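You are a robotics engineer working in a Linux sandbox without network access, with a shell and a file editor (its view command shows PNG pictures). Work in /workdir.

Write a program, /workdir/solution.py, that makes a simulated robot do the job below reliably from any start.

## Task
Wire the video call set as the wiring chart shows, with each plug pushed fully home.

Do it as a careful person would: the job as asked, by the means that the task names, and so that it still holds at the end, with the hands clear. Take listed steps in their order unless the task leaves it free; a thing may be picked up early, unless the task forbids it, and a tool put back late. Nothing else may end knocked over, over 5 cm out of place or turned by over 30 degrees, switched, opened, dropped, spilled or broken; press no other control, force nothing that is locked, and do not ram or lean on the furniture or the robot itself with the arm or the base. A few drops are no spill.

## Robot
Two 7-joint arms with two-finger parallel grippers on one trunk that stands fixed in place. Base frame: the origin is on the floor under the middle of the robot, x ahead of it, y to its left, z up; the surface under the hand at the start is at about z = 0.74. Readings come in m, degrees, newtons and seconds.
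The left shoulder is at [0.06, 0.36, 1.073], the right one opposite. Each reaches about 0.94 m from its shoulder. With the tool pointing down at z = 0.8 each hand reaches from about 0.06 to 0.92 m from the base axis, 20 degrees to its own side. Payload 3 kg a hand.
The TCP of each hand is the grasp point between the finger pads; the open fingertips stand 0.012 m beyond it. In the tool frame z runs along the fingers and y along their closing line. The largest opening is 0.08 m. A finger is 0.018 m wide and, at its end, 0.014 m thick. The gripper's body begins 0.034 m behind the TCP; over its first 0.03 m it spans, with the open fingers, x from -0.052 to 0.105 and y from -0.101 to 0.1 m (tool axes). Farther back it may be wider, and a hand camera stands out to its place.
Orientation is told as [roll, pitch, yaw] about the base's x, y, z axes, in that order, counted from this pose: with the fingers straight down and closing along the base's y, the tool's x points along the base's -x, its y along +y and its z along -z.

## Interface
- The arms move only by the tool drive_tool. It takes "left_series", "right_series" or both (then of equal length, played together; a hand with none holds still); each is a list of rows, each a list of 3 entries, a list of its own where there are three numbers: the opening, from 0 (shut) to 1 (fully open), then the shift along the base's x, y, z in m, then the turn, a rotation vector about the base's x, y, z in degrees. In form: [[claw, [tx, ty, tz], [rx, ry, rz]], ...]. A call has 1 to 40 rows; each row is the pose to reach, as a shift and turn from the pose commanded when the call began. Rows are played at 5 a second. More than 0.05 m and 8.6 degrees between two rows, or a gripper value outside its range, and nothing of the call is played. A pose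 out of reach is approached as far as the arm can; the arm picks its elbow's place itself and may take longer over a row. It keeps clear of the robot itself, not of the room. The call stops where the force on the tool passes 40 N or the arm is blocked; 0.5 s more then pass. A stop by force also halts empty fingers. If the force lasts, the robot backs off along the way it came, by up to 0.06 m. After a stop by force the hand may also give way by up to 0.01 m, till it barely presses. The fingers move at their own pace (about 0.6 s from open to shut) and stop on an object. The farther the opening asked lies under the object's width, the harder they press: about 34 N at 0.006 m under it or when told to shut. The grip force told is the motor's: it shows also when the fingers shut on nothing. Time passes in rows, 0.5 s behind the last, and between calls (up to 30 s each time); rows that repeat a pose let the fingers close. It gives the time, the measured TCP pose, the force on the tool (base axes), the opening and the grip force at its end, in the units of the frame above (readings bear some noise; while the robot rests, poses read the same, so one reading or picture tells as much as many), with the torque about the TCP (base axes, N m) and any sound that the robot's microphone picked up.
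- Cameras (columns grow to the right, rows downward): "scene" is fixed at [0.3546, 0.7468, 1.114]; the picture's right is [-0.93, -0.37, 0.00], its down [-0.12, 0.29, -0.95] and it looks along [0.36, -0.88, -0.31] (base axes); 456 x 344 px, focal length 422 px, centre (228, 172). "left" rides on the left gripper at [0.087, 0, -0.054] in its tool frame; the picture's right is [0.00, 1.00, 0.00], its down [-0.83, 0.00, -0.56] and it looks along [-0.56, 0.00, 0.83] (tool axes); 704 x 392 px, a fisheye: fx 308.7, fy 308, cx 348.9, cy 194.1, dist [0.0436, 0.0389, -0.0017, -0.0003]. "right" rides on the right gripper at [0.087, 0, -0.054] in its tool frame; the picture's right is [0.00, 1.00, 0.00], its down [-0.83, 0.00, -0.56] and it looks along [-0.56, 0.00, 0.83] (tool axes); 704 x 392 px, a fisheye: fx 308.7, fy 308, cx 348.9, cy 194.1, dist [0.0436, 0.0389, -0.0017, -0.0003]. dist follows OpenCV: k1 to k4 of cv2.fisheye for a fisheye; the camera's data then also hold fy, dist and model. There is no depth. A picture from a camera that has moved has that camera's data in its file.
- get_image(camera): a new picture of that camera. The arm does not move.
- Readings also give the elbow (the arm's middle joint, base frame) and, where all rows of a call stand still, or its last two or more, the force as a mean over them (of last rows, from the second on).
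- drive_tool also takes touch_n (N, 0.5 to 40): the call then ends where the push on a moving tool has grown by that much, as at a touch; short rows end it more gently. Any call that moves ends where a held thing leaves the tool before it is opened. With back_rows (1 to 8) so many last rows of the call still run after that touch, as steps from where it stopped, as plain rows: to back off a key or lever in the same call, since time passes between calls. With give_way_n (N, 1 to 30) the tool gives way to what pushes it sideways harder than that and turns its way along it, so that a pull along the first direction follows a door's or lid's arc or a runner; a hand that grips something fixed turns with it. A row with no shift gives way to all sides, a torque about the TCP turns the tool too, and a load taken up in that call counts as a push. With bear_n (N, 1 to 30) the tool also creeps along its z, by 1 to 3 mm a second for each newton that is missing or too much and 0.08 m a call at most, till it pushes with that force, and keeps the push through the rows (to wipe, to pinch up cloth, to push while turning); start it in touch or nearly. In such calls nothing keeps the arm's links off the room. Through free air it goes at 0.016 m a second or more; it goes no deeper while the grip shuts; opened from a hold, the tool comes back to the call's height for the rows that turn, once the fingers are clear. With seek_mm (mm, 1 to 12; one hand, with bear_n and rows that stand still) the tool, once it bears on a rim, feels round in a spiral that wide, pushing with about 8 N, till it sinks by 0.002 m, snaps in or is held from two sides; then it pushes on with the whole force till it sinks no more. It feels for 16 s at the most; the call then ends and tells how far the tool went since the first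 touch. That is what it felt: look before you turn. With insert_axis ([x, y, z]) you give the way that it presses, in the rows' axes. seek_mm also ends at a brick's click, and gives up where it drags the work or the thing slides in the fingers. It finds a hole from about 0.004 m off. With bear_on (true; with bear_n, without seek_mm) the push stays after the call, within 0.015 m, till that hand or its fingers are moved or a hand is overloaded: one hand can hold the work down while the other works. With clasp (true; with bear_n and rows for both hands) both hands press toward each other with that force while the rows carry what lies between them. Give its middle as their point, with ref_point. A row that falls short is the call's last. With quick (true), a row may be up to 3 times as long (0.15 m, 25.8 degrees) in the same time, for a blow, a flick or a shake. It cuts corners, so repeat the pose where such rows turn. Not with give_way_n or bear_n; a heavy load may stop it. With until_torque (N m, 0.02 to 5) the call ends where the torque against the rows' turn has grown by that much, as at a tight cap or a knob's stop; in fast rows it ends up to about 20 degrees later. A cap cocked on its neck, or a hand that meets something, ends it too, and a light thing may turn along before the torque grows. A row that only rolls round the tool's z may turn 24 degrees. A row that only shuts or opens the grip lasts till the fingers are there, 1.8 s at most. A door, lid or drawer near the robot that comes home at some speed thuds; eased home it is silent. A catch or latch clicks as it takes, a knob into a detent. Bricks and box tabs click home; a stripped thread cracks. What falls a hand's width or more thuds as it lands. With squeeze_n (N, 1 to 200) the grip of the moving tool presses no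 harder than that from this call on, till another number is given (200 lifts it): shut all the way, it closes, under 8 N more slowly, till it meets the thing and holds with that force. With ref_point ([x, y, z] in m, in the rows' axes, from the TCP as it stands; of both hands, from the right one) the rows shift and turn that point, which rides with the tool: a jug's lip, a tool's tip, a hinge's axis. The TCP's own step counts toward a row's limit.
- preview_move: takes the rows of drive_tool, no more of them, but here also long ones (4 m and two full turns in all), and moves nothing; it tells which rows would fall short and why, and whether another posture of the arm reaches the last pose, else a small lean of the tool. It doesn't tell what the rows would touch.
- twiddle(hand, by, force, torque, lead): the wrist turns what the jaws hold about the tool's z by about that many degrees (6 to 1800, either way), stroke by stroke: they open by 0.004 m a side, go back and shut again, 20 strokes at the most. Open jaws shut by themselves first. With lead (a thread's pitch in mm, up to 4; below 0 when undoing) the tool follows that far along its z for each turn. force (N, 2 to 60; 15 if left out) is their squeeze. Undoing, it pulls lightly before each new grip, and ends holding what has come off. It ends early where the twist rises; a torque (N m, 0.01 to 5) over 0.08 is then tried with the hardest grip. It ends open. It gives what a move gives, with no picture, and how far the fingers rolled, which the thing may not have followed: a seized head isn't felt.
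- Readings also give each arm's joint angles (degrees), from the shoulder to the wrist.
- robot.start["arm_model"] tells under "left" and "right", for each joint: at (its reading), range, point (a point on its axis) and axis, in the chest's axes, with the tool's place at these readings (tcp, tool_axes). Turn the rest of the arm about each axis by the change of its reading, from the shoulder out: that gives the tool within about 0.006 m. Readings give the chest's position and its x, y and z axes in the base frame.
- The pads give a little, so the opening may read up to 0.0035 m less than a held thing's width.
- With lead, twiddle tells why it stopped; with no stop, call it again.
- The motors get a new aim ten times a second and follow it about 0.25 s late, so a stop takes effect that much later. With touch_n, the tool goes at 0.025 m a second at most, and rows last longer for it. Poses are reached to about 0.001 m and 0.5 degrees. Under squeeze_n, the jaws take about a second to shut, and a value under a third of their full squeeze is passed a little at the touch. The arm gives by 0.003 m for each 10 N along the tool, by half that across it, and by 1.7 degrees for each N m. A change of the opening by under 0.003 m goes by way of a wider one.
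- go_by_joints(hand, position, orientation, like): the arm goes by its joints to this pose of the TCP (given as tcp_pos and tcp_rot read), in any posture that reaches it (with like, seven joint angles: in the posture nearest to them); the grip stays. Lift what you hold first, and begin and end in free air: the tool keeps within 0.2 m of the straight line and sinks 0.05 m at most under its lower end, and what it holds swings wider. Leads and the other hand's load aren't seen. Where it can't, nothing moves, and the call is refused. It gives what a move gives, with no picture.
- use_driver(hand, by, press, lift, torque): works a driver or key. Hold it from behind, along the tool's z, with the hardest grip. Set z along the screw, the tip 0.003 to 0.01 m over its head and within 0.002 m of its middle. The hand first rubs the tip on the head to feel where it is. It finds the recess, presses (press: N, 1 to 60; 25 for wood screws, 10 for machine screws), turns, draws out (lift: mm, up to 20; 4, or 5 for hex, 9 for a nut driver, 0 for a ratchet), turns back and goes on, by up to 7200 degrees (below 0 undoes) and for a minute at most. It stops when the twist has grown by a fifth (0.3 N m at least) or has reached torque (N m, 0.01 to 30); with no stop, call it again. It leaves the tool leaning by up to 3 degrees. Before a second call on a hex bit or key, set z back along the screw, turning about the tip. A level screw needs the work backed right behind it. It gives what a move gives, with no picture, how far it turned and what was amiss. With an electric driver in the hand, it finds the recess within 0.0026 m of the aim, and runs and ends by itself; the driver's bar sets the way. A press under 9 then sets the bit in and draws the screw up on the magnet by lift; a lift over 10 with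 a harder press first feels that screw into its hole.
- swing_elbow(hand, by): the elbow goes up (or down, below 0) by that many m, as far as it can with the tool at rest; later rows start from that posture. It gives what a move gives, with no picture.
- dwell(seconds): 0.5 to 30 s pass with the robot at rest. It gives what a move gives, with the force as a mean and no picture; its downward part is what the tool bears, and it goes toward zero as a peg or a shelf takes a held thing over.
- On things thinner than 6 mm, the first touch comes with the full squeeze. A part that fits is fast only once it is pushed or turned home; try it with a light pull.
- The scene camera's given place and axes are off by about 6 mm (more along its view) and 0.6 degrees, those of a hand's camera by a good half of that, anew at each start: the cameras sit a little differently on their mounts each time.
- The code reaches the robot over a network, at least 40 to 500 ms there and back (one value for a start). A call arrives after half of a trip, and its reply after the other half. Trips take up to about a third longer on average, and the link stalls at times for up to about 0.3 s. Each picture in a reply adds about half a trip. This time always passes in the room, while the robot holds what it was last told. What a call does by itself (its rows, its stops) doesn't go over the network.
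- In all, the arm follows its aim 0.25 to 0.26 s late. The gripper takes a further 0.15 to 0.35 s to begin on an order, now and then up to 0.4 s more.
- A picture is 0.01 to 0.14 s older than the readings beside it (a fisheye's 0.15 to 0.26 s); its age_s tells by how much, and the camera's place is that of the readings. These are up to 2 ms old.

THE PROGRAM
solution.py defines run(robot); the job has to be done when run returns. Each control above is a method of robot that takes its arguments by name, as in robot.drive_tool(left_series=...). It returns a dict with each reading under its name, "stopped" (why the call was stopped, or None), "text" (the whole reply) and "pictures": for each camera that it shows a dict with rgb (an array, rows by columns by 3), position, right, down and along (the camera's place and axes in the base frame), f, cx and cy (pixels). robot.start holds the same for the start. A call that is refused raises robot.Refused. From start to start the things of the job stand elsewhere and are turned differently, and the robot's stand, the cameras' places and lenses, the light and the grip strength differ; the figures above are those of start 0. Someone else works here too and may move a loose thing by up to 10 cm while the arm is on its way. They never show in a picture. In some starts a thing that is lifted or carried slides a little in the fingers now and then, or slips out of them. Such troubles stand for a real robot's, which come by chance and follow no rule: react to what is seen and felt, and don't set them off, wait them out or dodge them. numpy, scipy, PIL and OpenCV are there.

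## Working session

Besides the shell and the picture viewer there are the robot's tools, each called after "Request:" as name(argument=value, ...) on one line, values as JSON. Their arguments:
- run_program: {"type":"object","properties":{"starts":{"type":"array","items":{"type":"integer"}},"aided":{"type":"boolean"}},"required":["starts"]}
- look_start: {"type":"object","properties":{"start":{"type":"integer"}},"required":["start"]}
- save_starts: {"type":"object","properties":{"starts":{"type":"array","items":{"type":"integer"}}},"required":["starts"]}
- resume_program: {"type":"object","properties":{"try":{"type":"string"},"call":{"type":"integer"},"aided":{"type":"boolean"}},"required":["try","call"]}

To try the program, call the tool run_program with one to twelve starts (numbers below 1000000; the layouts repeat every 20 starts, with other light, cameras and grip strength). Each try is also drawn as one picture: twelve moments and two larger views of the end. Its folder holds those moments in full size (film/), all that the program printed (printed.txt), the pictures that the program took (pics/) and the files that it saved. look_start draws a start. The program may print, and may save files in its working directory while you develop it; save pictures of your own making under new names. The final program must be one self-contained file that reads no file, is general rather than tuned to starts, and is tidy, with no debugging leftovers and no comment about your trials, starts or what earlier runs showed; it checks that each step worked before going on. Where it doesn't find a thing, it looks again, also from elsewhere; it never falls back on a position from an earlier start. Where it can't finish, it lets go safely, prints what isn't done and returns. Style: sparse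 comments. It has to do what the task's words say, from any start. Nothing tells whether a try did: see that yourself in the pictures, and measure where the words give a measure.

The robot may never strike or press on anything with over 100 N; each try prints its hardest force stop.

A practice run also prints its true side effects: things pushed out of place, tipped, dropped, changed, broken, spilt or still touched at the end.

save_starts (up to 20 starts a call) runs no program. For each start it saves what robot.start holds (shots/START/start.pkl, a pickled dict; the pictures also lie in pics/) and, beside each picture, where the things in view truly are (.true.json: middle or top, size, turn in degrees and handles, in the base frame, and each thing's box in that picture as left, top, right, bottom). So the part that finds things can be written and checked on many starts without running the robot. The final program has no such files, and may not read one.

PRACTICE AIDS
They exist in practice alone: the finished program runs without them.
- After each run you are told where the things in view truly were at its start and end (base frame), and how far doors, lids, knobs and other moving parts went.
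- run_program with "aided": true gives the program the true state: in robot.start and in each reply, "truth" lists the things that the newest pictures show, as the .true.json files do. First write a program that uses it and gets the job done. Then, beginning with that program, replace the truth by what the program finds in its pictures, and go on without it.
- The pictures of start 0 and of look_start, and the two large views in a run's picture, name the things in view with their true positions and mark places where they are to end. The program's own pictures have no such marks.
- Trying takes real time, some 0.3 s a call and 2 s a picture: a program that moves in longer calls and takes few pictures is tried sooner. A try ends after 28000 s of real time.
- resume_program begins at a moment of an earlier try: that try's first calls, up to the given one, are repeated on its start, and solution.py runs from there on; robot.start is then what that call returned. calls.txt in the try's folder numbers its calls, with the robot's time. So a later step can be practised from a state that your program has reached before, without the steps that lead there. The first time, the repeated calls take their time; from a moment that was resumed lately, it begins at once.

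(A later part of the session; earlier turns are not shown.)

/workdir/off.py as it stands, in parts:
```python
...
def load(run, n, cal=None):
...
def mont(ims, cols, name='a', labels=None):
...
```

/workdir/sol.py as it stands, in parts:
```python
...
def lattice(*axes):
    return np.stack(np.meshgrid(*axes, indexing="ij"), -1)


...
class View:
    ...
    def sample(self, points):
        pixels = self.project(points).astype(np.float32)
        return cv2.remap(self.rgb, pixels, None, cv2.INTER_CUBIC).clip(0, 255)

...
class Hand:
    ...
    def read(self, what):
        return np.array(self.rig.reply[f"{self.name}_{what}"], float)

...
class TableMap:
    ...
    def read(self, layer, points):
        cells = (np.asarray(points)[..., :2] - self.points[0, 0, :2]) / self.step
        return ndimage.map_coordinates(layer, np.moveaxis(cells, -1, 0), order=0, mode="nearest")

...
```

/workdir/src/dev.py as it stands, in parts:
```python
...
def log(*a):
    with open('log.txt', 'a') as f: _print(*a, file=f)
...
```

```bash
cd /workdir && cat src/c_sight.py src/d_grasp.py
```

```text
# Typical looks against the table's wood: logarithms of brightness, red/green and green/blue.
LOOKS = {
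    "grey": [(-1.35, -0.10, -0.15), (-0.85, -0.04, -0.09), (-0.85, -0.22, -0.32), (-0.50, -0.18, -0.26),
             (-0.15, -0.21, -0.28), (0.20, -0.20, -0.26), (0.63, -0.22, -0.28)],
    "green": [(-0.13, -0.90, 0.19), (-0.65, -0.65, 0.25), (-0.15, -0.55, 0.10)],
    "red": [(-0.27, 0.75, -0.22), (-0.75, 0.75, -0.10), (-0.05, 0.50, -0.25)],
    "yellow": [(0.08, -0.03, 0.90), (-0.40, 0.05, 0.90), (0.30, -0.17, 0.45)],
    "table": [(0.0, 0.0, 0.0), (-0.45, 0.06, 0.08), (-0.08, -0.22, 0.04), (0.20, -0.06, -0.07)],
}
SHADING = np.array([[1 / 3, 1, 0], [1 / 3, -1, 1], [1 / 3, 0, -1]], np.float32)


def colour_scores(view):
    """For each pixel and lead, from -1 (surely something else) to 1 (surely that colour)."""
    looks = np.log(view.rgb + 5) @ SHADING
    height, width = looks.shape[:2]
    ground = view.on_table(lattice(np.arange(height), np.arange(width))[..., ::-1])
    seen = view.shows(ground, 0.0005)
    table = seen & (ground[..., 0] < 0) & view.bench.holds(ground, 0.005)
    if table.sum() < 2000:
        raise Setback("too little of the table is in view")
    looks -= np.median(looks[table], axis=0)
    wood = (table & (abs(looks) < [0.7, 0.1, 0.1]).all(-1)).astype(np.float32)
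    sums = cv2.blur(cv2.blur(np.dstack([looks * wood[..., None], wood]), (61, 61)), (61, 61))
    looks -= sums[..., :3] / (sums[..., 3:] + 0.02)
    distances = np.stack([np.min([np.linalg.norm((looks - np.float32(look)) * np.float32([0.55, 1, 1]), axis=-1)
                                  for look in samples], axis=0) for samples in LOOKS.values()], -1)
    ranked = np.sort(distances, -1)
    rival = np.where(distances == ranked[..., :1], ranked[..., 1:2], ranked[..., :1])
    scores = dict(zip(LOOKS, np.moveaxis(2.5 * (rival - distances) / (rival + distances), -1, 0)))
    scores["black"] = np.minimum(scores["grey"], 8 * (0.15 - looks[..., 0]) * seen)
    scores["white"] = np.minimum(scores["grey"], 8 * (0.25 + looks[..., 0]))
    return np.dstack([scores[colour] for colour in COLOURS]).clip(-1, 1)


class Plug:
    """A plug's pose: the middle of its body, with its own x toward the metal tip."""

    def __init__(self, colour, place, axes, score=0.0):
        self.colour, self.place, self.axes, self.score = colour, np.asarray(place, float), axes, score
        self.shape = SHAPES[colour]

    @property
    def yaw(self):
        return np.degrees(np.arctan2(self.axes[1, 0], self.axes[0, 0]))

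    def point(self, local):
        return self.place + np.asarray(local) @ self.axes.T

    def moved(self, change):
        """This plug shifted along its own axes, then turned about them."""
        return Plug(self.colour, self.point(change[:3]), self.axes @ turn(change[3:]))

    def within(self, place, angles):
        """This plug's pose as told from a hand in the given pose."""
        return Plug(self.colour, (self.place - place) @ turn(angles), turn(angles).T @ self.axes)

    def carried(self, place, angles):
        return Plug(self.colour, place + turn(angles) @ self.place, turn(angles) @ self.axes)

    def outlines(self, view):
        return [hull(view.project(self.point(solid))) for solid in plug_solids(self.shape)]


@lru_cache
def plug_solids(shape):
    """Corners of the body and of the boot behind it, in the plug's own axes."""
    angle = np.radians(np.arange(11.25, 360, 22.5))
    ring = np.stack([0 * angle, np.cos(angle), np.sin(angle)], -1)
    core = (ring if shape.round else np.sign(ring)) * (np.array([0, shape.width, shape.height]) / 2 - 0.0018)
    body = [core + ring * radius + [end * (BODY / 2 - inset), 0, 0]
            for end in (1, -1) for radius, inset in ((0.0019, 0.0012), (0.0007, 0.0))]
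    boot = [ring * 0.004 - [BODY / 2, 0, 0], ring * 0.0028 - [BODY / 2 + BOOT, 0, 0]]
    return np.concatenate(body), np.concatenate(boot)


def hull(pixels):
    return cv2.convexHull(pixels.astype(np.float32))[:, 0]


def sum_within(row_sums, outline):
    sides = np.roll(outline, -1, 0) - outline
    points = outline[:, None] + sides[:, None] * np.linspace(1 / 32, 31 / 32, 16)[:, None]
    values = ndimage.map_coordinates(row_sums, [points[..., 1], points[..., 0] - 0.5], order=1, mode="nearest")
    return values.mean(1) @ sides[:, 1]


def fit_plug(guess, views, doubt):
    """Move the guess, by about as much as the doubt allows, till its outline fills the colour in all views."""
    index = COLOURS.index(guess.colour)
    evidence = []
    for view in views:
        own = view.scores[..., index]
        weight = np.where(view.scores.max(-1) > 0, 1.0, 1.3)
        area = sum(map(cv2.contourArea, guess.outlines(view)))
        evidence.append((view, np.cumsum(own * weight, 1), area))

    def filled(plug, power):
        total = 0.0
        for view, sums, area in evidence:
            body, boot = plug.outlines(view)
            shared, both = cv2.intersectConvexConvex(body, boot)
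            twice = sum_within(sums, hull(both)) if shared > 0 else 0.0
            total += (sum_within(sums, body) + sum_within(sums, boot) - twice) / area ** power
        return total

    best = minimize(lambda x: 0.25 * x @ x - filled(guess.moved(x * doubt), 0.5), np.zeros(6),
                    method="BFGS", options={"eps": 0.003, "maxiter": 30})
    plug = guess.moved(best.x * doubt)
    plug.score = filled(plug, 1) / len(views)
    return plug


def locate(guess, views):
    """Fit a plug found in the first view, at the height that the other views bear out."""
    ray = (views[0].eye - guess.place) / (views[0].eye[2] - guess.place[2])
    fits = []
    for rise in (0.0, 0.012, 0.024, 0.036, 0.052):
        start = Plug(guess.colour, guess.place + rise * ray, guess.axes)
        fits.append(fit_plug(start, views, [0.005, 0.005, 0.003, 10, 4, 5]))
        if fits[-1].score > 0.8:
            break
    return max(fits, key=lambda plug: plug.score - 2 * plug.place[2])


class TableMap:
    """What lies where on the table, seen from straight above."""

    step = 0.0015

    def __init__(self, views, level=0.005):
        self.views, self.bench = views, views[0].bench
        bench, step = self.bench, self.step
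        self.points = lattice(np.arange(bench.front, 0.02, step), np.arange(bench.right, bench.left, step),
                              [level])[:, :, 0]
        self.colours = np.zeros(self.points.shape[:2] + (len(COLOURS),), np.float32)
        nearest = np.full(self.points.shape[:2], np.inf)
        for view in views:
            distance = np.linalg.norm(self.points - view.eye, axis=-1)
            better = view.shows(self.points) & (distance < np.minimum(nearest, 2.6 * view.eye[2]))
            pixels = view.project(self.points).astype(np.float32)
            self.colours[better] = cv2.remap(view.scores, pixels, None, cv2.INTER_LINEAR)[better] / 2 + 0.5
            nearest[better] = distance[better]
        self.colours[self.points[..., 0] > -0.005] *= [0, 1, 1, 1, 0]
        self.colours[~bench.holds(self.points, 0.003)] = 0

    def read(self, layer, points):
        cells = (np.asarray(points)[..., :2] - self.points[0, 0, :2]) / self.step
        return ndimage.map_coordinates(layer, np.moveaxis(cells, -1, 0), order=0, mode="nearest")

    def layer(self, colour):
        return self.colours[..., COLOURS.index(colour)]

    def plugs(self, colour):
        """The likeliest plugs of a lead, best first."""
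        shape, layer = SHAPES[colour], np.ascontiguousarray(self.layer(colour))
        patch = lattice(span(0.026, self.step), span(0.026, self.step), [0.0])[:, :, 0]
        yaws, scores = np.arange(0, 180, 7.5), []
        for yaw in yaws:
            along, across, _ = np.moveaxis(abs(patch @ turn([yaw, 0, 0])), -1, 0)
            outside = np.maximum(along - BODY / 2, across - shape.width / 2)
            body, rim = outside < 0, (outside > 0.003) & (outside < 0.007) & (across > 0.005)
            scores.append(cv2.filter2D(layer, -1, body / body.sum() - 0.6 * rim / rim.sum()))
        best, found = np.max(scores, 0), []
        while len(found) < 4 and best.max() > 0.5:
            i, j = np.unravel_index(best.argmax(), best.shape)
            yaw = yaws[np.argmax([score[i, j] for score in scores])]
            place = at_height(self.points[i, j], shape.height / 2)
            ways = [Plug(colour, place, turn([yaw + flip, 0, 0]), best[i, j]) for flip in (0, 180)]
            found.append(max(ways, key=self.tail_share))
            best[np.linalg.norm(self.points - place, axis=-1) < 0.03] = 0
        return found

    def tail_share(self, plug):
        """How much of the stretch behind the plug shows its boot and cable."""
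        back, spread = np.moveaxis(lattice(np.arange(0.003, 0.036, 0.001), span(0.4, 0.04)), -1, 0)
        fan = np.stack([-BODY / 2 - back, spread * (back + 0.003), 0 * back], -1)
        return self.read(self.layer(plug.colour), plug.point(fan)).max(1).mean()

    def heights(self, colour, plugged):
        """Roughly how high the other leads, and all that rises to a socket, stand."""
        heights = np.zeros(self.points.shape[:2])
        for other in COLOURS:
            there = self.layer(other) > 0.6
            if other != colour:
                thick = ndimage.binary_dilation(ndimage.distance_transform_edt(there) > 3.4, iterations=4)
                heights = np.max([heights, CABLE * there, 0.013 * thick], axis=0)
            for name in plugged.intersection(CHART[other]):
                rising = there & (np.hypot(self.points[..., 0], self.points[..., 1] - SOCKETS[name].y) < 0.12)
                heights[ndimage.binary_dilation(rising, iterations=4)] = 0.03
        return heights

    def cable(self, plug, length):
        """Places and yaws along the cable, from the plug's boot backward."""
        layer = np.maximum(self.layer(plug.colour), 0.3 * self.colours.max(-1))
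        place, yaw = plug.point([-BODY / 2 - BOOT, 0, 0]), plug.yaw
        ahead = lattice(-np.arange(0.002, 0.018, 0.001), span(0.002, 0.001), [0.0])
        trace = []
        for _ in range(int(length / 0.005)):
            share, yaw = max((self.read(layer, place + ahead @ turn([yaw + bend, 0, 0]).T).mean() - abs(bend) / 600,
                              yaw + bend) for bend in span(28, 4))
            if share < 0.25:
                break
            place = at_height(place - 0.005 * heading(yaw), CABLE / 2)
            trace.append((place, yaw))
        return trace

    def far_end(self, plug):
        """Where the lead's other plug must be, judged by where its cable goes out of sight."""
        pieces = ndimage.label((self.layer(plug.colour) > 0.55) & (self.points[..., 0] < -0.012))[0]
        there = (pieces > 0) & (np.bincount(pieces.ravel())[pieces] > 25)
        labels, count = ndimage.label(ndimage.binary_dilation(there, iterations=12))
        if not count:
            return None
        lead = labels == np.bincount(labels[there]).argmax()
        distance = np.where(lead, np.linalg.norm(self.points - plug.place, axis=-1), np.inf)
        reached, trace = distance == distance.min(), []
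        while (front := ndimage.binary_dilation(reached, iterations=4, mask=lead) & ~reached).any():
            reached |= front
            if (front & there).any():
                trace.append(self.points[front & there].mean(0))
        if len(trace) < 20:
            return None
        way = trace[-2] - trace[-6]
        yaw = np.degrees(np.arctan2(way[1], way[0]))
        return Plug(plug.colour, trace[-2] + (BODY / 2 + BOOT) * heading(yaw), turn([yaw, 0, 0]))


def measure_table(bench, views):
    """Find the table's front and side edges as the sharpest steps in brightness."""
    def edge(view, points, steps):
        profile = np.median(np.log(view.sample(points).mean(-1) + 20), axis=1)
        change = abs(ndimage.gaussian_filter1d(profile, 2, order=1))
        return steps[np.argmax(change * ndimage.minimum_filter1d(view.shows(points).mean(1) > 0.7, 9))]

    outward, backward = np.arange(0.46, 0.8, 0.002), -np.arange(0.2, 0.5, 0.002)
    bench.left, bench.right = [
        edge(view, lattice([-0.2, -0.17, -0.14, -0.11, -0.08], side * outward, [0.0])[:, :, 0].swapaxes(0, 1),
             side * outward) for view, side in zip(views, (1, -1))]
    bench.front = min(edge(view, lattice(backward, view.eye[1] + span(0.2, 0.01), [0.0])[:, :, 0], backward)
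                      for view in views)


Grasp = namedtuple("Grasp", "cost kind place angles width leeway")
HOLD_BACK = 0.003
PLAY = 0.009


def seated(bench, colour, name):
    return Plug(colour, bench.sockets[name] - [BODY / 2, 0, 0], np.eye(3))


def home_pose(socket):
    """The hand's pose with a plug home, leaning back as far as it must to clear the devices."""
    place = socket + [-BODY / 2 - HOLD_BACK, 0, 0.009]
    lean = next((lean for lean in (-12, -15, -18) if clearance(place, [0, 0, lean], 0.03) > 0.004), -21)
    return place, np.array([0.0, 0.0, lean])


def plan_grasps(plug, table, heights, lean):
    """Ways to take hold of a plug. Only the kind "inserting" is fit to push it into a socket."""
    shape = plug.shape
    deepest = max(plug.place[2] - shape.height / 2 - 0.0015, 0.0)
    highest = deepest + (shape.height / 2 - 0.0005 if shape.round else shape.height - 0.0045)
    holds = []
    for back in (HOLD_BACK, 0.007, -0.002) if plug.score else ():
        place = plug.point([-back, 0, 0])
        extra = 40 * abs(back - HOLD_BACK)
        if lean is not None and back > 0:
            limit = min(highest, deepest + 0.0068)
            holds.append((extra, "inserting", place, plug.yaw, lean, shape.width, deepest, limit))
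        holds += [(2 + extra, "body", place, plug.yaw + flip, 0, shape.width, deepest, highest) for flip in (0, 180)]
    for count, (place, yaw) in enumerate(table.cable(plug, 0.17)[2:]):
        holds += [(3.5 + 0.06 * count, "cable", place, yaw + flip, 0, CABLE, 0.0, 0.0021) for flip in (0, 180)]

    grasps = []
    for cost, kind, place, yaw, pitch, width, lowest, limit in holds:
        yaw, reach = wrap(yaw), (width + PLAY) / 2 + 0.014
        axes = turn([yaw, 0, 0])
        spine = place + lattice(span(0.011, 0.001), [0.0], [0.0]) @ axes.T
        if abs(yaw) > 135 or table.read(table.layer(plug.colour), spine).mean() < 0.8:
            continue
        soles = [lattice(span(0.009 + margin, 0.001), np.arange(width / 2 + 0.001, reach + margin, 0.001), [0.0])
                 for margin in (0.0025, 0.008)]
        under, around = [np.array([table.read(heights, place + sole * [1, side, 1] @ axes.T).ravel()
                                   for side in (1, -1)]) for sole in soles]
        floor = max(np.percentile(under, 93, axis=1).max() - 0.001, lowest)
        corners = lattice([-0.009, 0.009], [-reach, reach], [0.0]).reshape(-1, 3)
        for roll, rise in product((0, 2, -2, 4, -4, 5, -5, 6, -6, 8, -8), (0.0, 0.001, 0.002, 0.003)):
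            angles = np.array([yaw, roll, pitch], float)
            tips = floor + rise + 0.0008 - (corners @ turn(angles).T)[:, 2].min()
            z = tips + 0.012 * turn(angles)[2, 2]
            tcp = at_height(place - axes[:, 1] * (z - place[2]) * np.tan(np.radians(roll)), z)
            if tips <= limit and clearance(tcp, angles, width + PLAY) > 0.002:
                awkward = 150 * (tips - lowest) + abs(roll) / 20 + 500 * around.mean() + max(abs(yaw) - 100, 0) / 25
                grasps.append(Grasp(cost + awkward, kind, tcp, angles, width, limit - tips + 0.0015))
                break
    return grasps


def free_spot(plug, grip, goal, table, heights, anchors):
    """A clear place near the goal to lay the plug. Held by its cable, it can be drawn but hardly pushed."""
    clutter = ndimage.gaussian_filter(heights, 0.018 / table.step)
    spots = table.points[::5, ::5].reshape(-1, 3) * [1, 1, 0]
    spots = spots[table.bench.holds(spots, 0.06) & (spots[:, 0] < -0.11)]
    moves, tow = spots - at_height(plug.place, 0), at_height(grip - plug.place, 0)
    lengths = np.linalg.norm(moves, axis=-1)
    cost = 10 * ((spots - at_height(goal, 0)) ** 2).sum(-1) + 400 * table.read(clutter, spots)
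    cost += 15 * (lengths * np.linalg.norm(tow) - moves @ tow) + (lengths < (0.04 if plug.score else 0.09))
    for anchor in anchors:
        cost += 20 * (np.linalg.norm(spots - anchor + [0.08, 0, 0], axis=-1) - (LEAD - 0.04)).clip(0)
    return at_height(spots[cost.argmin()], plug.place[2])


def curve(*controls):
    share = np.linspace(0, 1, 40)[:, None]
    return sum(weight * share ** i * (1 - share) ** (3 - i) * at_height(point, 0)
               for i, (weight, point) in enumerate(zip((1, 3, 3, 1), controls)))
```

```bash
cd /workdir && cat src/e_job.py src/dev.py
```

```text
# A task without a socket only lays the plug down near its goal.
Task = namedtuple("Task", "plug socket goal")


def lead_of(name):
    return next(colour for colour in CHART if name in CHART[colour])


def viewing_pose(plug):
    return np.array([min(plug.place[0] + 0.03, -0.05), plug.place[1], 0.12]), [0, 0, 0]


class Job:
    """Plug in one end of each lead, so that none can slide off the table, then the other ends, and check all."""

    def __init__(self, robot):
        self.rig = Rig(robot)
        self.bench = self.rig.bench
        self.plugged, self.doubtful = set(), set()
        self.verified = True
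        self.tries, self.misses = Counter(), Counter()

    def hands_for(self, *places):
        def stretch(hand):
            shoulder = (hand.shoulder - self.bench.origin) @ self.bench.axes
            return max(np.linalg.norm(place - shoulder) for place in places)
        return sorted(self.rig.hands, key=stretch)

    def send(self, hand, place, angles):
        """Bring an empty hand to a pose, with the other one out of its way."""
        idle = self.rig.other(hand)
        if np.linalg.norm(idle.place - rest_pose(idle)[0]) > 0.02:
            idle.travel(*rest_pose(idle))
        hand.opening = OPENING
        hand.travel(place, angles)

    def survey(self, spread):
        self.rig.drive({hand: hand.route([-0.13, hand.side * spread, 0.28], [0, 0, 20], 0.1)
                        for hand in self.rig.hands})
        for hand in self.rig.hands:
            hand.raise_elbow()
        views = [hand.look() for hand in self.rig.hands]
        if not np.isfinite(self.bench.front):
            measure_table(self.bench, views)
        return TableMap(views)

    def fixed_plugs(self, colour):
        return [seated(self.bench, colour, name) for name in CHART[colour] if name in self.plugged]

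    def loose_plugs(self, table, colour):
        """The lead's free plugs; one that is hidden is guessed from the cable and has no score."""
        fixed = self.fixed_plugs(colour)
        if len(fixed) == 2:
            return []
        plugs = [plug for plug in table.plugs(colour) if plug.score > 0.66
                 and not any(np.linalg.norm((plug.place - end.place)[:2]) < 0.035 for end in fixed)]
        if len(fixed + plugs) == 1:
            plugs += filter(None, [table.far_end((fixed + plugs)[0])])
        return plugs[:2 - len(fixed)]

    def grasps(self, task, table):
        plug = task.plug
        lean = home_pose(self.bench.sockets[task.socket])[1][2] if task.socket else None
        grasps = plan_grasps(plug, table, table.heights(plug.colour, self.plugged), lean)
        grasps = [g._replace(cost=g.cost + 1.5 * self.misses[plug.colour, task.socket, g.kind]) for g in grasps]
        return sorted(grasps, key=lambda grasp: grasp.cost)

    def upset(self, task, table, loose):
        """How much plugging this plug in now would hinder the rest of the work."""
        plug, socket = task.plug, self.bench.sockets[task.socket]
        if fixed := self.fixed_plugs(plug.colour):
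            course = curve(socket, socket - [0.3, 0, 0], fixed[0].place - [0.3, 0, 0], fixed[0].place)
            cost = 22
        else:
            mate = next((end for end in loose if end.colour == plug.colour and end is not plug), plug)
            course = curve(socket, socket - [0.2, 0, 0], (plug.place + mate.place) / 2, mate.place)
            pull = np.linalg.norm(np.diff(course, axis=0), axis=1).sum() - (LEAD + BODY + BOOT)
            cost = max(10 * pull, -30 * pull) + 3 * self.bench.holds(np.array([plug.place, mate.place]), 0.05).all()
            cost += 3 * task.socket.startswith("hub")
        for other in loose:
            if other.colour != plug.colour:
                cost += 3 * np.exp(-(np.linalg.norm(course - other.place, axis=1).min() / 0.04) ** 2)
            bound_for = SOCKETS[CHART[other.colour][0]].y
            if task.socket.startswith("hub") and bound_for / socket[1] < 0 and other.place[1] / socket[1] > 1:
                cost += 1 + ((bound_for - socket[1]) / 0.1) ** 2
        covered = sum(table.read(table.layer(plug.colour), [place])[0] < 0.4 for place, _ in table.cable(plug, 0.25))
        return cost + 0.7 * min(covered, 3)

    def next_task(self, table):
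        ends = {colour: sorted(self.loose_plugs(table, colour), key=lambda plug: plug.place[1]) for colour in CHART}
        ranked = []
        for colour, plugs in ends.items():
            names = sorted(set(CHART[colour]) - self.plugged, key=lambda name: SOCKETS[name].y)
            for plug, name in zip(plugs, names):
                wish = [-0.17, SOCKETS[name].y, 0] - plug.place
                task = Task(plug, name, plug.place + wish.clip(-0.05, 0.05))
                rank = self.upset(task, table, sum(ends.values(), []))
                if plug.score and plug.place[0] > -0.055 and len(names) == 2 and self.tries[colour, None] < 4:
                    task, rank = Task(plug, None, plug.place), -5
                if self.tries[colour, task.socket] < 12:
                    effort = min([grasp.cost for grasp in self.grasps(task, table)] + [7])
                    ranked.append((rank + effort + 2 * max(self.tries[colour, task.socket] - 2, 0), task))
        return min(ranked, key=lambda entry: entry[0])[1] if ranked else None

    def assign(self, task):
        """The hand for a task. A plug out of reach of the hand at its socket is first brought nearer."""
        plug = task.plug
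        if task.socket:
            home = home_pose(self.bench.sockets[task.socket])
            for hand in self.hands_for(plug.place, home[0]):
                if hand.reaches(viewing_pose(plug), (home[0] + [0.012, 0, 0], home[1])):
                    return hand, task
            task = Task(plug, None, task.goal + [0, 0.07 * np.sign(home[0][1] - plug.place[1]), 0])
        return self.hands_for(plug.place)[0], task

    def examine(self, hand, rough, overview):
        """Look at a plug from near by; return it, a map of its surroundings and the views."""
        place, angles = viewing_pose(rough)
        views = []
        for aside in (0.06, 0.0):
            self.send(hand, place + [0, hand.side * aside, 0], angles)
            views.insert(0, hand.look())
        table = TableMap(views[:1] + overview.views)
        near = [plug for plug in self.loose_plugs(table, rough.colour)
                if np.linalg.norm(plug.place - rough.place) < (0.04 if rough.score else 0.08)]
        if not near:
            raise Setback(f"the {rough.colour} plug is no longer where it was seen")
        plug = locate(near[0], views) if near[0].score else near[0]
        return plug, TableMap(table.views, max(plug.place[2] - 0.002, 0.005)), views

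    def perform(self, task, overview):
        key = task.plug.colour, task.socket
        self.tries[key] += 1
        hand, task = self.assign(task)
        plug, table, views = self.examine(hand, task.plug, overview)
        for grasp in self.grasps(task._replace(plug=plug), table)[:8]:
            poses = (grasp.place + [0, 0, 0.05], grasp.angles), (grasp.place, grasp.angles)
            if grasp.cost < 8 and hand.reaches(*poses):
                break
        else:
            return self.rake(hand, plug, table)
        try:
            plug = self.take(hand, plug, grasp, views)
            if grasp.kind == "inserting":
                self.insert(hand, plug, task.socket)
            else:
                self.shift(hand, plug, task.goal, table)
                self.misses[(*key, "inserting")] //= 2
        except Setback:
            self.misses[plug.colour, task.socket, grasp.kind] += 1
            raise

    def rake(self, hand, plug, table):
        """Draw a plug that cannot be gripped away from the devices with the fingertips."""
        heights = table.heights(plug.colour, self.plugged)
        lane = lattice(np.arange(-0.07, 0.02, 0.003), span(0.018, 0.003), [0.0])
        spots = [plug.place + [plug.shape.width / 2, 0, 0]] + [place for place, _ in table.cable(plug, 0.15)]
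        x, y, _ = min(spots, key=lambda spot: table.read(heights, spot + lane).max() > 0.02)
        x, angles = min(x + 0.008, -0.017), [0, 0, -24]
        hand.opening = 0.004
        hand.travel([x, y, 0.055], angles)
        touched = not hand.move(([x, y, 0.0165], angles), touch_n=3, step=0.004)
        z = hand.place[2]
        if z < 0.037:
            end = [max(x - 0.075, self.bench.front + 0.09), y, z]
            hand.move((end, angles), step=0.005, **({"bear_n": 4} if touched else {"touch_n": 6}))
        hand.move((at_height(hand.place, 0.08), angles))

    def take(self, hand, plug, grasp, views):
        """Grip the plug after a last look; return where it lies."""
        hand.opening = grasp.width + PLAY
        hand.travel(grasp.place + [0, 0, 0.05], grasp.angles)
        place, angles = grasp.place, grasp.angles
        if grasp.kind != "cable":
            exact = fit_plug(plug, views + [hand.look()], [0.003, 0.003, 0.002, 5, 4, 4])
            if exact.score < plug.score - 0.25:
                raise Setback(f"the {plug.colour} plug is no longer where it was seen")
            place = place + (exact.place - plug.place) * [1, 1, 0]
            angles = angles + [wrap(exact.yaw - plug.yaw), 0, 0]
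            plug = exact
        hand.settle(place + [0, 0, 0.028], angles, 0.001)
        hand.move((place, angles), touch_n=4, step=0.005)
        if hand.place[2] > place[2] + grasp.leeway:
            raise Setback(f"the fingers met something beside the {plug.colour} lead")
        hand.grip(0.0)
        if not -0.0032 < hand.gap - grasp.width < (0.001 if grasp.kind == "inserting" else 0.0025):
            raise Setback(f"the fingers did not close on the {plug.colour} lead alone")
        return plug

    def shift(self, hand, plug, goal, table):
        """Lay the held lead's plug where it is easy to grip."""
        anchors = [end.place for end in self.fixed_plugs(plug.colour)]
        spot = free_spot(plug, hand.place, goal, table, table.heights(plug.colour, self.plugged), anchors)
        tow = hand.place - plug.place
        twist = np.clip(-plug.yaw / 3, -50, 50) if np.linalg.norm(tow) < 0.06 else 0.0
        place = spot + turn([twist, 0, 0]) @ tow
        place[0] = np.clip(place[0], self.bench.front + 0.03, -0.11)
        angles = [np.clip(hand.angles[0] + twist, -115, 115), 0, 0]
        hand.travel(at_height(place, 0.045), angles, height=0.055, step=0.025)
        hand.move((at_height(place, 0.017), angles), touch_n=3, step=0.005)

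    def insert(self, hand, plug, name):
        shape, socket = plug.shape, self.bench.sockets[name]
        tip = [BODY / 2 + shape.tip, 0, 0]
        matters = np.array([1, not shape.round, 1])
        held = plug.within(hand.place, hand.angles)
        held = Plug(plug.colour, held.place * [1, 0, 1], turn(angles_of(held.axes) * matters * [0, 1, 1]))
        inward = 0.04 * np.sign(socket[1]) * (not name.startswith("hub"))
        for attempt in range(3):
            hand.travel([-0.095, socket[1] - inward, 0.05], [0, 0, 0], height=0.06, step=0.025)
            view = hand.look()
            expected = held.carried(hand.place, hand.angles)
            seen = fit_plug(expected, [view], [0.003, 0.0007, 0.003, 2, 4, 8])
            if attempt or np.linalg.norm((seen.point(tip) - expected.point(tip)) * [0.4, 1, 1]) > 0.003:
                held = seen.within(hand.place, hand.angles)
            angles = angles_of(held.axes.T) * matters
            home = socket - turn(angles) @ held.point([BODY / 2, 0, 0])
            if seen.score < 0.3 or angles[2] < -32 or clearance(home, angles, shape.width + PLAY) < 0.001:
                raise Setback(f"the {plug.colour} plug has slid in the fingers")
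            mouth = home - [shape.tip + 0.005, 0, 0]
            approach = [(mouth - back, angles) for back in ([0.02, 0, -0.008], [0.008, 0, 0], 0)]
            if not hand.move(*approach, step=0.02):
                raise Setback(f"the {plug.colour} plug did not get to {name}")
            hand.settle(mouth, angles)
            self.doubtful.add(name)
            snaps = self.rig.heard["snap"]
            hand.press()
            if self.rig.heard["snap"] > snaps and hand.place[0] > home[0] - 0.005:
                self.doubtful.discard(name)
                self.plugged.add(name)
                return
            hand.move(([mouth[0] - 0.01, *hand.place[1:]], hand.angles), step=0.005)
        raise Setback(f"the {plug.colour} plug would not go into {name}")

    def let_go(self, hand):
        """Set down whatever still hangs in the fingers, open them a little and lift clear."""
        if hand.opening == 0 and hand.gap > 0.001:
            if hand.place[2] > 0.028 and not self.at_socket(hand):
                place = np.r_[min(hand.place[0], -0.15), hand.place[1], 0.05]
                angles = [hand.angles[0], 0, -10]
                hand.move((place, angles), step=0.02)
                hand.move((at_height(place, 0.017), angles), touch_n=3, step=0.005)
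            hand.grip(hand.gap + 0.008)
        if hand.place[2] < 0.07:
            hand.move((at_height(hand.place, 0.085), hand.angles), step=0.02)

    def at_socket(self, hand):
        return any(np.linalg.norm(hand.place - home_pose(self.bench.sockets[name])[0]) < 0.015
                   for name in self.plugged | self.doubtful)

    def inspect(self, name):
        """See whether the socket's plug is there and home; push it home if it stands out."""
        home = seated(self.bench, lead_of(name), name)
        hand = self.hands_for(home.place)[0]
        self.doubtful.discard(name)
        self.send(hand, [-0.07, home.place[1] + 0.03 * hand.side, 0.11], [90 * hand.side, 0, 0])
        plug = fit_plug(home, [hand.look()], [0.006, 0.0005, 0.0003, 1, 1, 1])
        out = home.place[0] - plug.place[0]
        if plug.score > 0.4 and out < 0.0025 and name in self.plugged:
            return
        self.plugged.discard(name)
        self.tries[name] += 1
        if plug.score > 0.4 and out < plug.shape.tip + 0.002 and self.tries[name] < 6:
            self.push_home(hand, name, out)

    def push_home(self, hand, name, out):
        width = SHAPES[lead_of(name)].width
        home, angles = home_pose(self.bench.sockets[name])
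        place = home - [max(out, 0.002), 0, 0]
        hand.opening = width + PLAY
        hand.travel(place + [-0.006, 0, 0.03], angles)
        hand.move((place, angles), touch_n=4, step=0.005)
        hand.grip(0.0)
        if abs(hand.gap - width) > 0.003:
            raise Setback(f"the plug at {name} could not be gripped")
        snaps = self.rig.heard["snap"]
        hand.press()
        if self.rig.heard["snap"] > snaps or out < 0.005:
            self.plugged.add(name)

    def step(self):
        """Do the next thing; tell whether there was one."""
        if self.rig.heard.pop("pop", 0):
            self.doubtful |= self.plugged
        if self.doubtful:
            for name in sorted(self.doubtful, key=lambda name: SOCKETS[name].y):
                self.inspect(name)
                for hand in self.rig.hands:
                    self.let_go(hand)
            return True
        for spread in (0.28, 0.18, 0.4) if len(self.plugged) < 2 * len(CHART) else ():
            table = self.survey(spread)
            if task := self.next_task(table):
                self.verified = False
                self.perform(task, table)
                return True
        self.doubtful = set() if self.verified else set(self.plugged)
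        self.verified = True
        return bool(self.doubtful)

    def work(self):
        calibrate(self.rig)
        for _ in range(60):
            try:
                if not self.step():
                    return
            except (Setback, self.rig.robot.Refused) as setback:
                print(f"Setback: {setback}")
            for hand in self.rig.hands:
                self.let_go(hand)

    def finish(self):
        for hand in self.rig.hands:
            self.let_go(hand)
            hand.move(*hand.route(*rest_pose(hand), 0.09))
        missing = [f"{colour} lead at {name}" for colour in CHART for name in CHART[colour] if name not in self.plugged]
        print("Not done: " + ", ".join(missing) if missing else "All five leads are wired as the chart shows.")


def run(robot):
    job = Job(robot)
    try:
        job.work()
    except (Setback, robot.Refused) as trouble:
        print(f"Stopped: {trouble}")
    job.finish()


import pickle as _pickle, time as _time
np.set_printoptions(precision=4, suppress=True, linewidth=220)
_D = {'n': 0, 'calls': 0, 'truth': [], 't0': _time.time()}
def log(*a):
    with open('log.txt', 'a') as f: _print(*a, file=f)
_look = Hand.look
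def _look2(self):
    r = self.rig.robot.get_image(camera=self.name)
    v = View(self, r['pictures'][self.name])
    _D['n'] += 1; v.n = _D['n']; v.truth = _D['truth'] = r.get('truth', [])
    p = dict(r['pictures'][self.name]); p['rgb'] = cv2.imencode('.png', p['rgb'])[1]
    _pickle.dump(dict(name=self.name, pic=p, tool=v.tool, mount=self.mount, bench=dict(vars(self.bench)), truth=v.truth), open('view%03d.pkl' % v.n, 'wb'))
    log('  . view', v.n, self.name)
    return v
Hand.look = _look2
_play = Rig.play
def _play2(self, paths, **o):
    ok = _play(self, paths, **o); L = self.reply
    extra = {k: v for k, v in L.items() if not k.startswith(('left_', 'right_', 'left joints', 'right joints', 'chest', 'text', 'time', 'truth', 'pic', 'stopped', 'hardest', 'stops'))}
    for h, poses in paths.items():
        if 'pop' in str(L.get('heard')) or 'thud' in str(L.get('heard')) or 'limit' in (L['stopped'] or '') or 'block' in (L['stopped'] or ''): log('EVENT', L['time_s'], L.get('heard'), (L['stopped'] or '')[:110])
        log('  .', L['time_s'], h.name[0], h.place, h.angles.round(1), 'err', ((h.read('tcp_pos') - poses[-1][0]) * 1e3).round(1), 'F', L[h.name + '_ft_force'], 'gap', h.gap, 'J', np.round(L[h.name + '_joint angles']).astype(int), o or '', '' if ok else 'NOTOK', (L['stopped'] or '')[:110], extra or '')
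    return ok
Rig.play = _play2
_adjust = adjust
def adjust(rig, views, reach):
    r = _adjust(rig, views, reach)
    log('adjust', round(r[0], 3), rig.bench.origin, round(rig.bench.yaw, 3), 'mounts', rig.left.mount, rig.right.mount, 'counts', [r[1][n] for n in SOCKETS], 'maxshift', max(abs(p[:2] - [0, SOCKETS[n].y]).max() for n, p in rig.bench.sockets.items()).round(4))
    return r
def _true(bench, truth):
    out = []
    for t in truth:
        if 'plug' in t['name']:
            out.append((t['name'].split()[0], (np.array(t['centre']) - bench.origin) @ bench.axes, wrap(t['yaw'] + 90 - bench.yaw), t.get('tilt')))
    return out
def _s(p): return f"{p.colour} {p.place} yaw {p.yaw:.0f} pitch {angles_of(p.axes)[2]:.1f} sc {p.score:.2f}"
_fit = fit_plug
def fit_plug(guess, views, doubt):
    p = _fit(guess, views, doubt); e = ''
    mid = p.point([(p.shape.tip - BOOT) / 2, 0, 0])
    T = [t for t in _true(views[-1].bench, views[-1].truth) if t[0] == p.colour]
    if T:
        t = min(T, key=lambda t: np.linalg.norm(t[1] - mid))
        e = f"TRUEERR {((mid - t[1]) @ turn([p.yaw, 0, 0]) * 1e3).round(1)} yaw {wrap(2 * (p.yaw - t[2])) / 2:.0f} tilt {t[3]}"
    log('  fit', [v.n for v in views], _s(p), 'moved', ((p.place - guess.place) @ guess.axes * 1e3).round(1), angles_of(guess.axes.T @ p.axes).round(1), e)
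    _pickle.dump((p.colour, guess.place, guess.axes, p.place, p.axes, doubt, [v.n for v in views]), open('fit%03d.pkl' % views[-1].n, 'wb'))
    return p
def _wrap(cls, name, before=None, after=None):
    f = getattr(cls, name)
    def g(self, *a, **k):
        if before: log(before(self, *a, **k))
        try: r = f(self, *a, **k)
        except Setback as e:
            if name in ('perform', 'inspect'): log('SETBACK', str(e)[:150])
            raise
        if after: log(after(self, r, *a, **k))
        return r
    setattr(cls, name, g)
_wrap(Job, 'perform', lambda s, t, *a: f"TASK t={s.rig.reply['time_s']} real={_time.time() - _D['t0']:.0f} view {_D['n']} {t.socket} {_s(t.plug)}", lambda s, r, t, *a: f"END {len(s.plugged)}")
_wrap(Job, 'take', lambda s, h, p, g, *a: f"GRASP {h.name} {g.kind} cost {g.cost:.2f} {g.place} {g.angles.round(0)}", lambda s, r, h, p, g, *a: f"  gap {p.colour} {g.kind} {(h.gap - g.width) * 1e3:.1f} force {h.read('grasp_force')}")
_wrap(Job, 'rake', lambda s, h, *a: f"RAKE {h.name}")
_wrap(Job, 'push_home', lambda s, h, *a: f"PUSH {h.name} {a}")
_wrap(Job, 'assign', None, lambda s, r, t: f"  . assign {r[0].name}" if r[1].socket == t.socket else "RELAY")
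_wrap(Job, 'insert', None, lambda s, r, h, p, n: f"PLUGGED {n}")
_wrap(Job, 'inspect', None, lambda s, r, n: f"INSPECTED {n} {n in s.plugged} {len(s.plugged)}")
_wrap(Hand, 'raise_elbow', None, lambda s, r: f"  . elbow {s.name} {s.read('joint angles').round()} {s.read('elbow')} {s.place}")
_wrap(Hand, 'reaches', None, lambda s, r, *a: f"  . reaches {r}")
_locate = locate
def locate(guess, views):
    p = _locate(guess, views)
    _pickle.dump((p.colour, guess.place, guess.axes, p.place, p.axes, [1, 1], [v.n for v in views]), open('fit%03d.pkl' % views[0].n, 'wb'))
    return p
_print = print
def print(*a):
    if not str(a[0]).startswith('Setback'): _print(*a)
_run = run
def run(robot):
    try: _run(robot)
    except Exception as e:
        import traceback
        log('CRASH', traceback.format_exc()); _print('CRASH', repr(e)[:100])
```

```bash
cd /workdir && cat off.py e4.py mock.py anch.py story.py; ls runs runs/* | head -60
```

```text
import pickle, glob, types, numpy as np, cv2, os
os.system('cat /workdir/src/[a-z]_*.py > /workdir/sol.py')
from sol import *
np.set_printoptions(precision=4, suppress=True, linewidth=220)
def load(run, n, cal=None):
    d = pickle.load(open(f'/workdir/runs/{run}/view{n:03d}.pkl','rb'))
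    c = d if cal is None else pickle.load(open(f'/workdir/runs/{run}/view{cal:03d}.pkl','rb'))
    b = Bench(); b.__dict__.update(c['bench'])
    if b.front is None or not np.isfinite(b.front): b.front, b.left, b.right = -.308, .587, -.603
    h = types.SimpleNamespace(bench=b, mount=c['mount'], name=d['name'], side=1 if d['name']=='left' else -1, base_pose=lambda: d['tool'])
    p = dict(d['pic']); p['rgb'] = cv2.imdecode(p['rgb'], 1)
    v = View(h, p); v.truth = d['truth']; v.n = n; v.tag = d.get('tag')
    return v
def nviews(run): return len(glob.glob(f'/workdir/runs/{run}/view*.pkl'))
def raw(v): return np.ascontiguousarray(v.rgb[::-1, ::-1]).astype(np.uint8)
def mont(ims, cols, name='a', labels=None):
    H = max(i.shape[0] for i in ims); W = max(i.shape[1] for i in ims)
    out = np.zeros(((len(ims)+cols-1)//cols*(H+2), cols*(W+2), 3), np.uint8)
    for k, im in enumerate(ims):
        im = np.ascontiguousarray(np.clip(im, 0, 255).astype(np.uint8))
        if im.ndim == 2: im = np.dstack([im]*3)
        if labels: cv2.putText(im, str(labels[k]), (3, 12), 0, .4, (255, 0, 255), 1)
        r, c = divmod(k, cols); out[r*(H+2):r*(H+2)+im.shape[0], c*(W+2):c*(W+2)+im.shape[1]] = im
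    cv2.imwrite(f'/workdir/v/{name}.png', out[..., ::-1])
def true_plugs(v):
    out=[]
    b=v.hand.bench
    for t in v.truth:
        if 'plug' in t['name']:
            c=t['name'].split()[0]
            out.append((c,(np.array(t['centre'])-b.origin)@b.axes, wrap(t['yaw']+90-b.yaw), t))
    return out

PAL=np.array([[0,0,0],[0,200,0],[255,0,0],[255,220,0],[255,255,255]],float)
def paint(c):
    return c@PAL+(1-c.sum(-1,keepdims=True)).clip(0,1)*np.array([90,110,160])
def drawplug(im,v,p,k=1,col=(255,0,255),off=(0,0)):
    for o in p.outlines(v): cv2.polylines(im,[(((o+.5-off)*k-.5)*16).astype(np.int32)],True,col,1,cv2.LINE_AA,4)
def crop(v,p,half=50,k=3,others=()):
    c=np.round(v.project(p.place)).astype(int)-half
    M=np.float32([[1,0,-c[0]],[0,1,-c[1]]])
    out=[]
    for src in (v.rgb,paint(v.scores/2+.5).astype(np.float32)):
        im=cv2.resize(cv2.warpAffine(src,M,(2*half,2*half)),None,fx=k,fy=k,interpolation=cv2.INTER_CUBIC).clip(0,255).astype(np.uint8)
        for q in others: drawplug(im,v,q,k,(0,255,255),c)
        drawplug(im,v,p,k,off=c); out.append(im[::-1,::-1])
    return out
def tplug(c,p,yaw):
    return Plug(c,p+heading(yaw)*(BOOT-SHAPES[c].tip)/2,turn([yaw,0,0]))
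from off import *
import time,sys
def fake(bench,plugged=()):
    j=Job.__new__(Job); j.bench=bench; j.plugged=set(plugged); j.tries=Counter(); j.misses=Counter(); return j
if __name__=='__main__':
  for run in ['008_start0','008_start1','008_start4','007_start5','007_start8','007_start15','007_start18']:
    a,b=load(run,15),load(run,16); b.bench=a.bench
    t0=time.time(); T=TableMap([a,b]); j=fake(a.bench); t1=time.time()
    t=j.next_task(T); t2=time.time()
    print(run,t.plug.colour,t.socket,t.plug.place,round(t1-t0,1),round(t2-t1,1))
    ends={c:sorted(j.loose_plugs(T,c),key=lambda p:p.place[1]) for c in CHART}
    for c,P in ends.items():
        names=sorted(CHART[c],key=lambda n:SOCKETS[n].y); o=[]
        for p,n,q in zip(P,names,P[::-1]):
            k=Task(p,n,None); G=j.grasps(k,T); f=T.far_end(q)
            o.append(f"{n[:7]} u{j.upset(k,T,sum(ends.values(),[])):.1f} {G[0].kind[:3]+' %.1f'%G[0].cost if G else None} far {((f.place-p.place)@p.axes*1e3).round()[:2]} {wrap(f.yaw-p.yaw):.0f}")
        print('   ',c[:3],' | '.join(o))
"""Smoke test: perfect arms, flat picture of a surveyed table."""
import off, numpy as np, cv2, pickle, runpy, os, sys, time
from scipy.spatial.transform import Rotation as R
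os.makedirs('/tmp/mock',exist_ok=True); os.chdir('/tmp/mock'); os.system('rm -f /tmp/mock/*')
import importlib.util
sp=importlib.util.spec_from_file_location('S','/workdir/solution.py'); S=importlib.util.module_from_spec(sp); sp.loader.exec_module(S)
A,B=off.load('008_start1',15),off.load('008_start1',16)
pic=pickle.load(open('/workdir/runs/008_start1/view015.pkl','rb'))['pic']
st=pickle.load(open('/workdir/shots/1/start.pkl','rb'))
G={'w':.01,'n':0}
class Robot:
    class Refused(Exception): pass
    start=st
    def __init__(s): s.r=dict(st); s.r['stopped']=None
    def drive_tool(s,left_series=None,right_series=None,**o):
        s.r=dict(s.r); s.r.pop('heard',None); s.r['time_s']+=1
        for n,rows in (('left',left_series),('right',right_series)):
            if not rows: continue
            assert len(rows)<=40
            P=np.array([[0,0,0]]+[r[1] for r in rows]); assert np.linalg.norm(np.diff(P,axis=0),axis=1).max()<.05
            c,t,w=rows[-1]; p=np.add(s.r[n+'_tcp_pos'],t)
            if 'seek_mm' in o: p[0]+=.018; s.r['heard']='snap'
            s.r[n+'_tcp_pos']=p; s.r[n+'_tcp_rot']=(R.from_rotvec(w,degrees=True)*R.from_euler('xyz',s.r[n+'_tcp_rot'],degrees=True)).as_euler('xyz',degrees=True)
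            s.r[n+'_finger_gap']=c*.08 if c else G['w']-.0007
        return s.r
    def preview_move(s,**k): return {'text':'ok'}
    def swing_elbow(s,**k): return s.r
    def dwell(s,**k): return s.r
    def get_image(s,camera):
        h=getattr(G['rig'],camera); p=dict(pic); p['rgb']=np.zeros((392,704,3),np.uint8); v=S.View(h,p)
        v.eye=v.eye-[0,0,.006]; g=v.on_table(S.lattice(np.arange(392),np.arange(704))[...,::-1])+[0,0,.006]
        p['rgb']=np.where(g[...,1:2]>0,A.sample(g),B.sample(g)).astype(np.uint8)
        return {'pictures':{camera:p}}
def cal(rig): G['rig']=rig; rig.bench.__dict__.update(A.bench.__dict__)
S.calibrate=cal
take=S.Job.take
def take2(s,h,p,g,*a): G['w']=g.width; return take(s,h,p,g,*a)
S.Job.take=take2
fit=S.fit_plug
def fit2(g,v,d):
    p=fit(g,v,d)
    if len(v)==1: p=g; p.score=.9
    return p
S.fit_plug=fit2
step=S.Job.step
def step2(s):
    G['n']+=1
    if G['n']==int(sys.argv[1]): s.rig.heard['pop']+=1; s.doubtful.add('hub DC')
    return G['n']<=int(sys.argv[1]) and step(s)
S.Job.step=step2
S.run(Robot())
from off import *
import sys,re
ims=[];lab=[];res=.0024; out=[]
for i in range(12):
    run=f'011_start{i}'; L=open(f'runs/{run}/log.txt').read()
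    k=[m.end() for m in re.finditer('PLUGGED',L)][4]; n=int(re.search(r'TASK .*? view (\d+)',L[k:])[1])-1
    out.append((run,n,re.findall('PLUGGED (.*)',L)[:5]))
    ims.append(np.hstack([load(run,k).sample(lattice(np.arange(.03,-.34,-res),ys,[.004])[:,:,0]) for k,ys in ((n,np.arange(.52,0,-res)),(n+1,np.arange(0,-.54,-res)))])); lab.append(f'{run} {n}')
mont(ims,3,labels=lab); pickle.dump(out,open('anch.pkl','wb'))
import re,sys
for a in sys.argv[1:]:
    run,*r=a.split(':'); lo,hi=(list(map(int,r))+[0,999][len(r):])
    print('==',run)
    for t in open(f'runs/{run}/log.txt').read().split('\nTASK')[1:]:
        h=re.match(r' t=\S+ real=\S+ view (\d+) (.*?) \[(.*?)\] yaw (\S+) pitch \S+ sc (\S+)',t)
        if not lo<=int(h[1])<=hi: continue
        p=[round(float(x)*1000) for x in h[3].split()]
        o=f"{h[1]} {h[2]} {p[0]},{p[1]} y{h[4]} s{h[5]}"
        for l in t.split('\n'):
            if l.startswith('GRASP'): o+=' |'+l.split()[1][0]+' '+l.split()[2][:4]+' '+l.split()[4][:3]
            elif l.startswith('  gap'): o+=' g'+l.split()[3]
            elif l.startswith(('RAKE','RELAY','PUSH','PLUGGED','CRASH')): o+=' '+l.split()[0]
            elif l.startswith('NOTE'): o+=' '+l[5:]
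            elif l.startswith('EVENT'): o+=' !'+('pop' if 'pop' in l else 'thud' if 'thud' in l else 'force')
            elif l.startswith('SETBACK'): o+=' X:'+re.sub(r'the |black |green |red |yellow |white |plug |lead |stopped in row.*?: ','',l[8:])[:24]
        print(o)
runs:
002_start0
003_start0
003_start20
004_start0
005_start0
006_start0
006_start20
007_start1
007_start15
007_start16
007_start18
007_start4
007_start5
007_start6
007_start8
008_start0
008_start1
008_start4
009_start4
010_start0
010_start1
010_start10
010_start11
010_start2
010_start3
010_start4
010_start5
010_start6
010_start7
010_start8
010_start9
011_start0
011_start1
011_start10
011_start11
011_start2
011_start3
011_start4
011_start5
011_start6
011_start7
011_start8
011_start9

runs/002_start0:
calls.txt
film
film.png
out.pkl
pics
printed.txt
solution.py

runs/003_start0:
cal.pkl
calls.txt
film
film.png
out.pkl
```

```bash
cd /workdir && cat > init.py <<'E'
from off import *
import sys,re
ims=[];lab=[];res=.0022
for i in range(0,12,2):
    run=f'011_start{i}'; L=open(f'runs/{run}/log.txt').read()
    n=int(re.search(r'TASK .*? view (\d+)',L)[1])-1
    ims.append(np.hstack([load(run,k).sample(lattice(np.arange(.03,-.34,-res),ys,[.004])[:,:,0]) for k,ys in ((n,np.arange(.52,0,-res)),(n+1,np.arange(0,-.54,-res)))])); lab.append(f'{run} {n}')
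    k=[m.end() for m in re.finditer('PLUGGED',L)][4]; n=int(re.search(r'TASK .*? view (\d+)',L[k:])[1])-1
    ims.append(np.hstack([load(run,k).sample(lattice(np.arange(.03,-.34,-res),ys,[.004])[:,:,0]) for k,ys in ((n,np.arange(.52,0,-res)),(n+1,np.arange(0,-.54,-res)))])); lab.append(f'{run} {n}')
mont(ims,2,labels=lab)
E
python3 init.py
```

```text
(no output)
```

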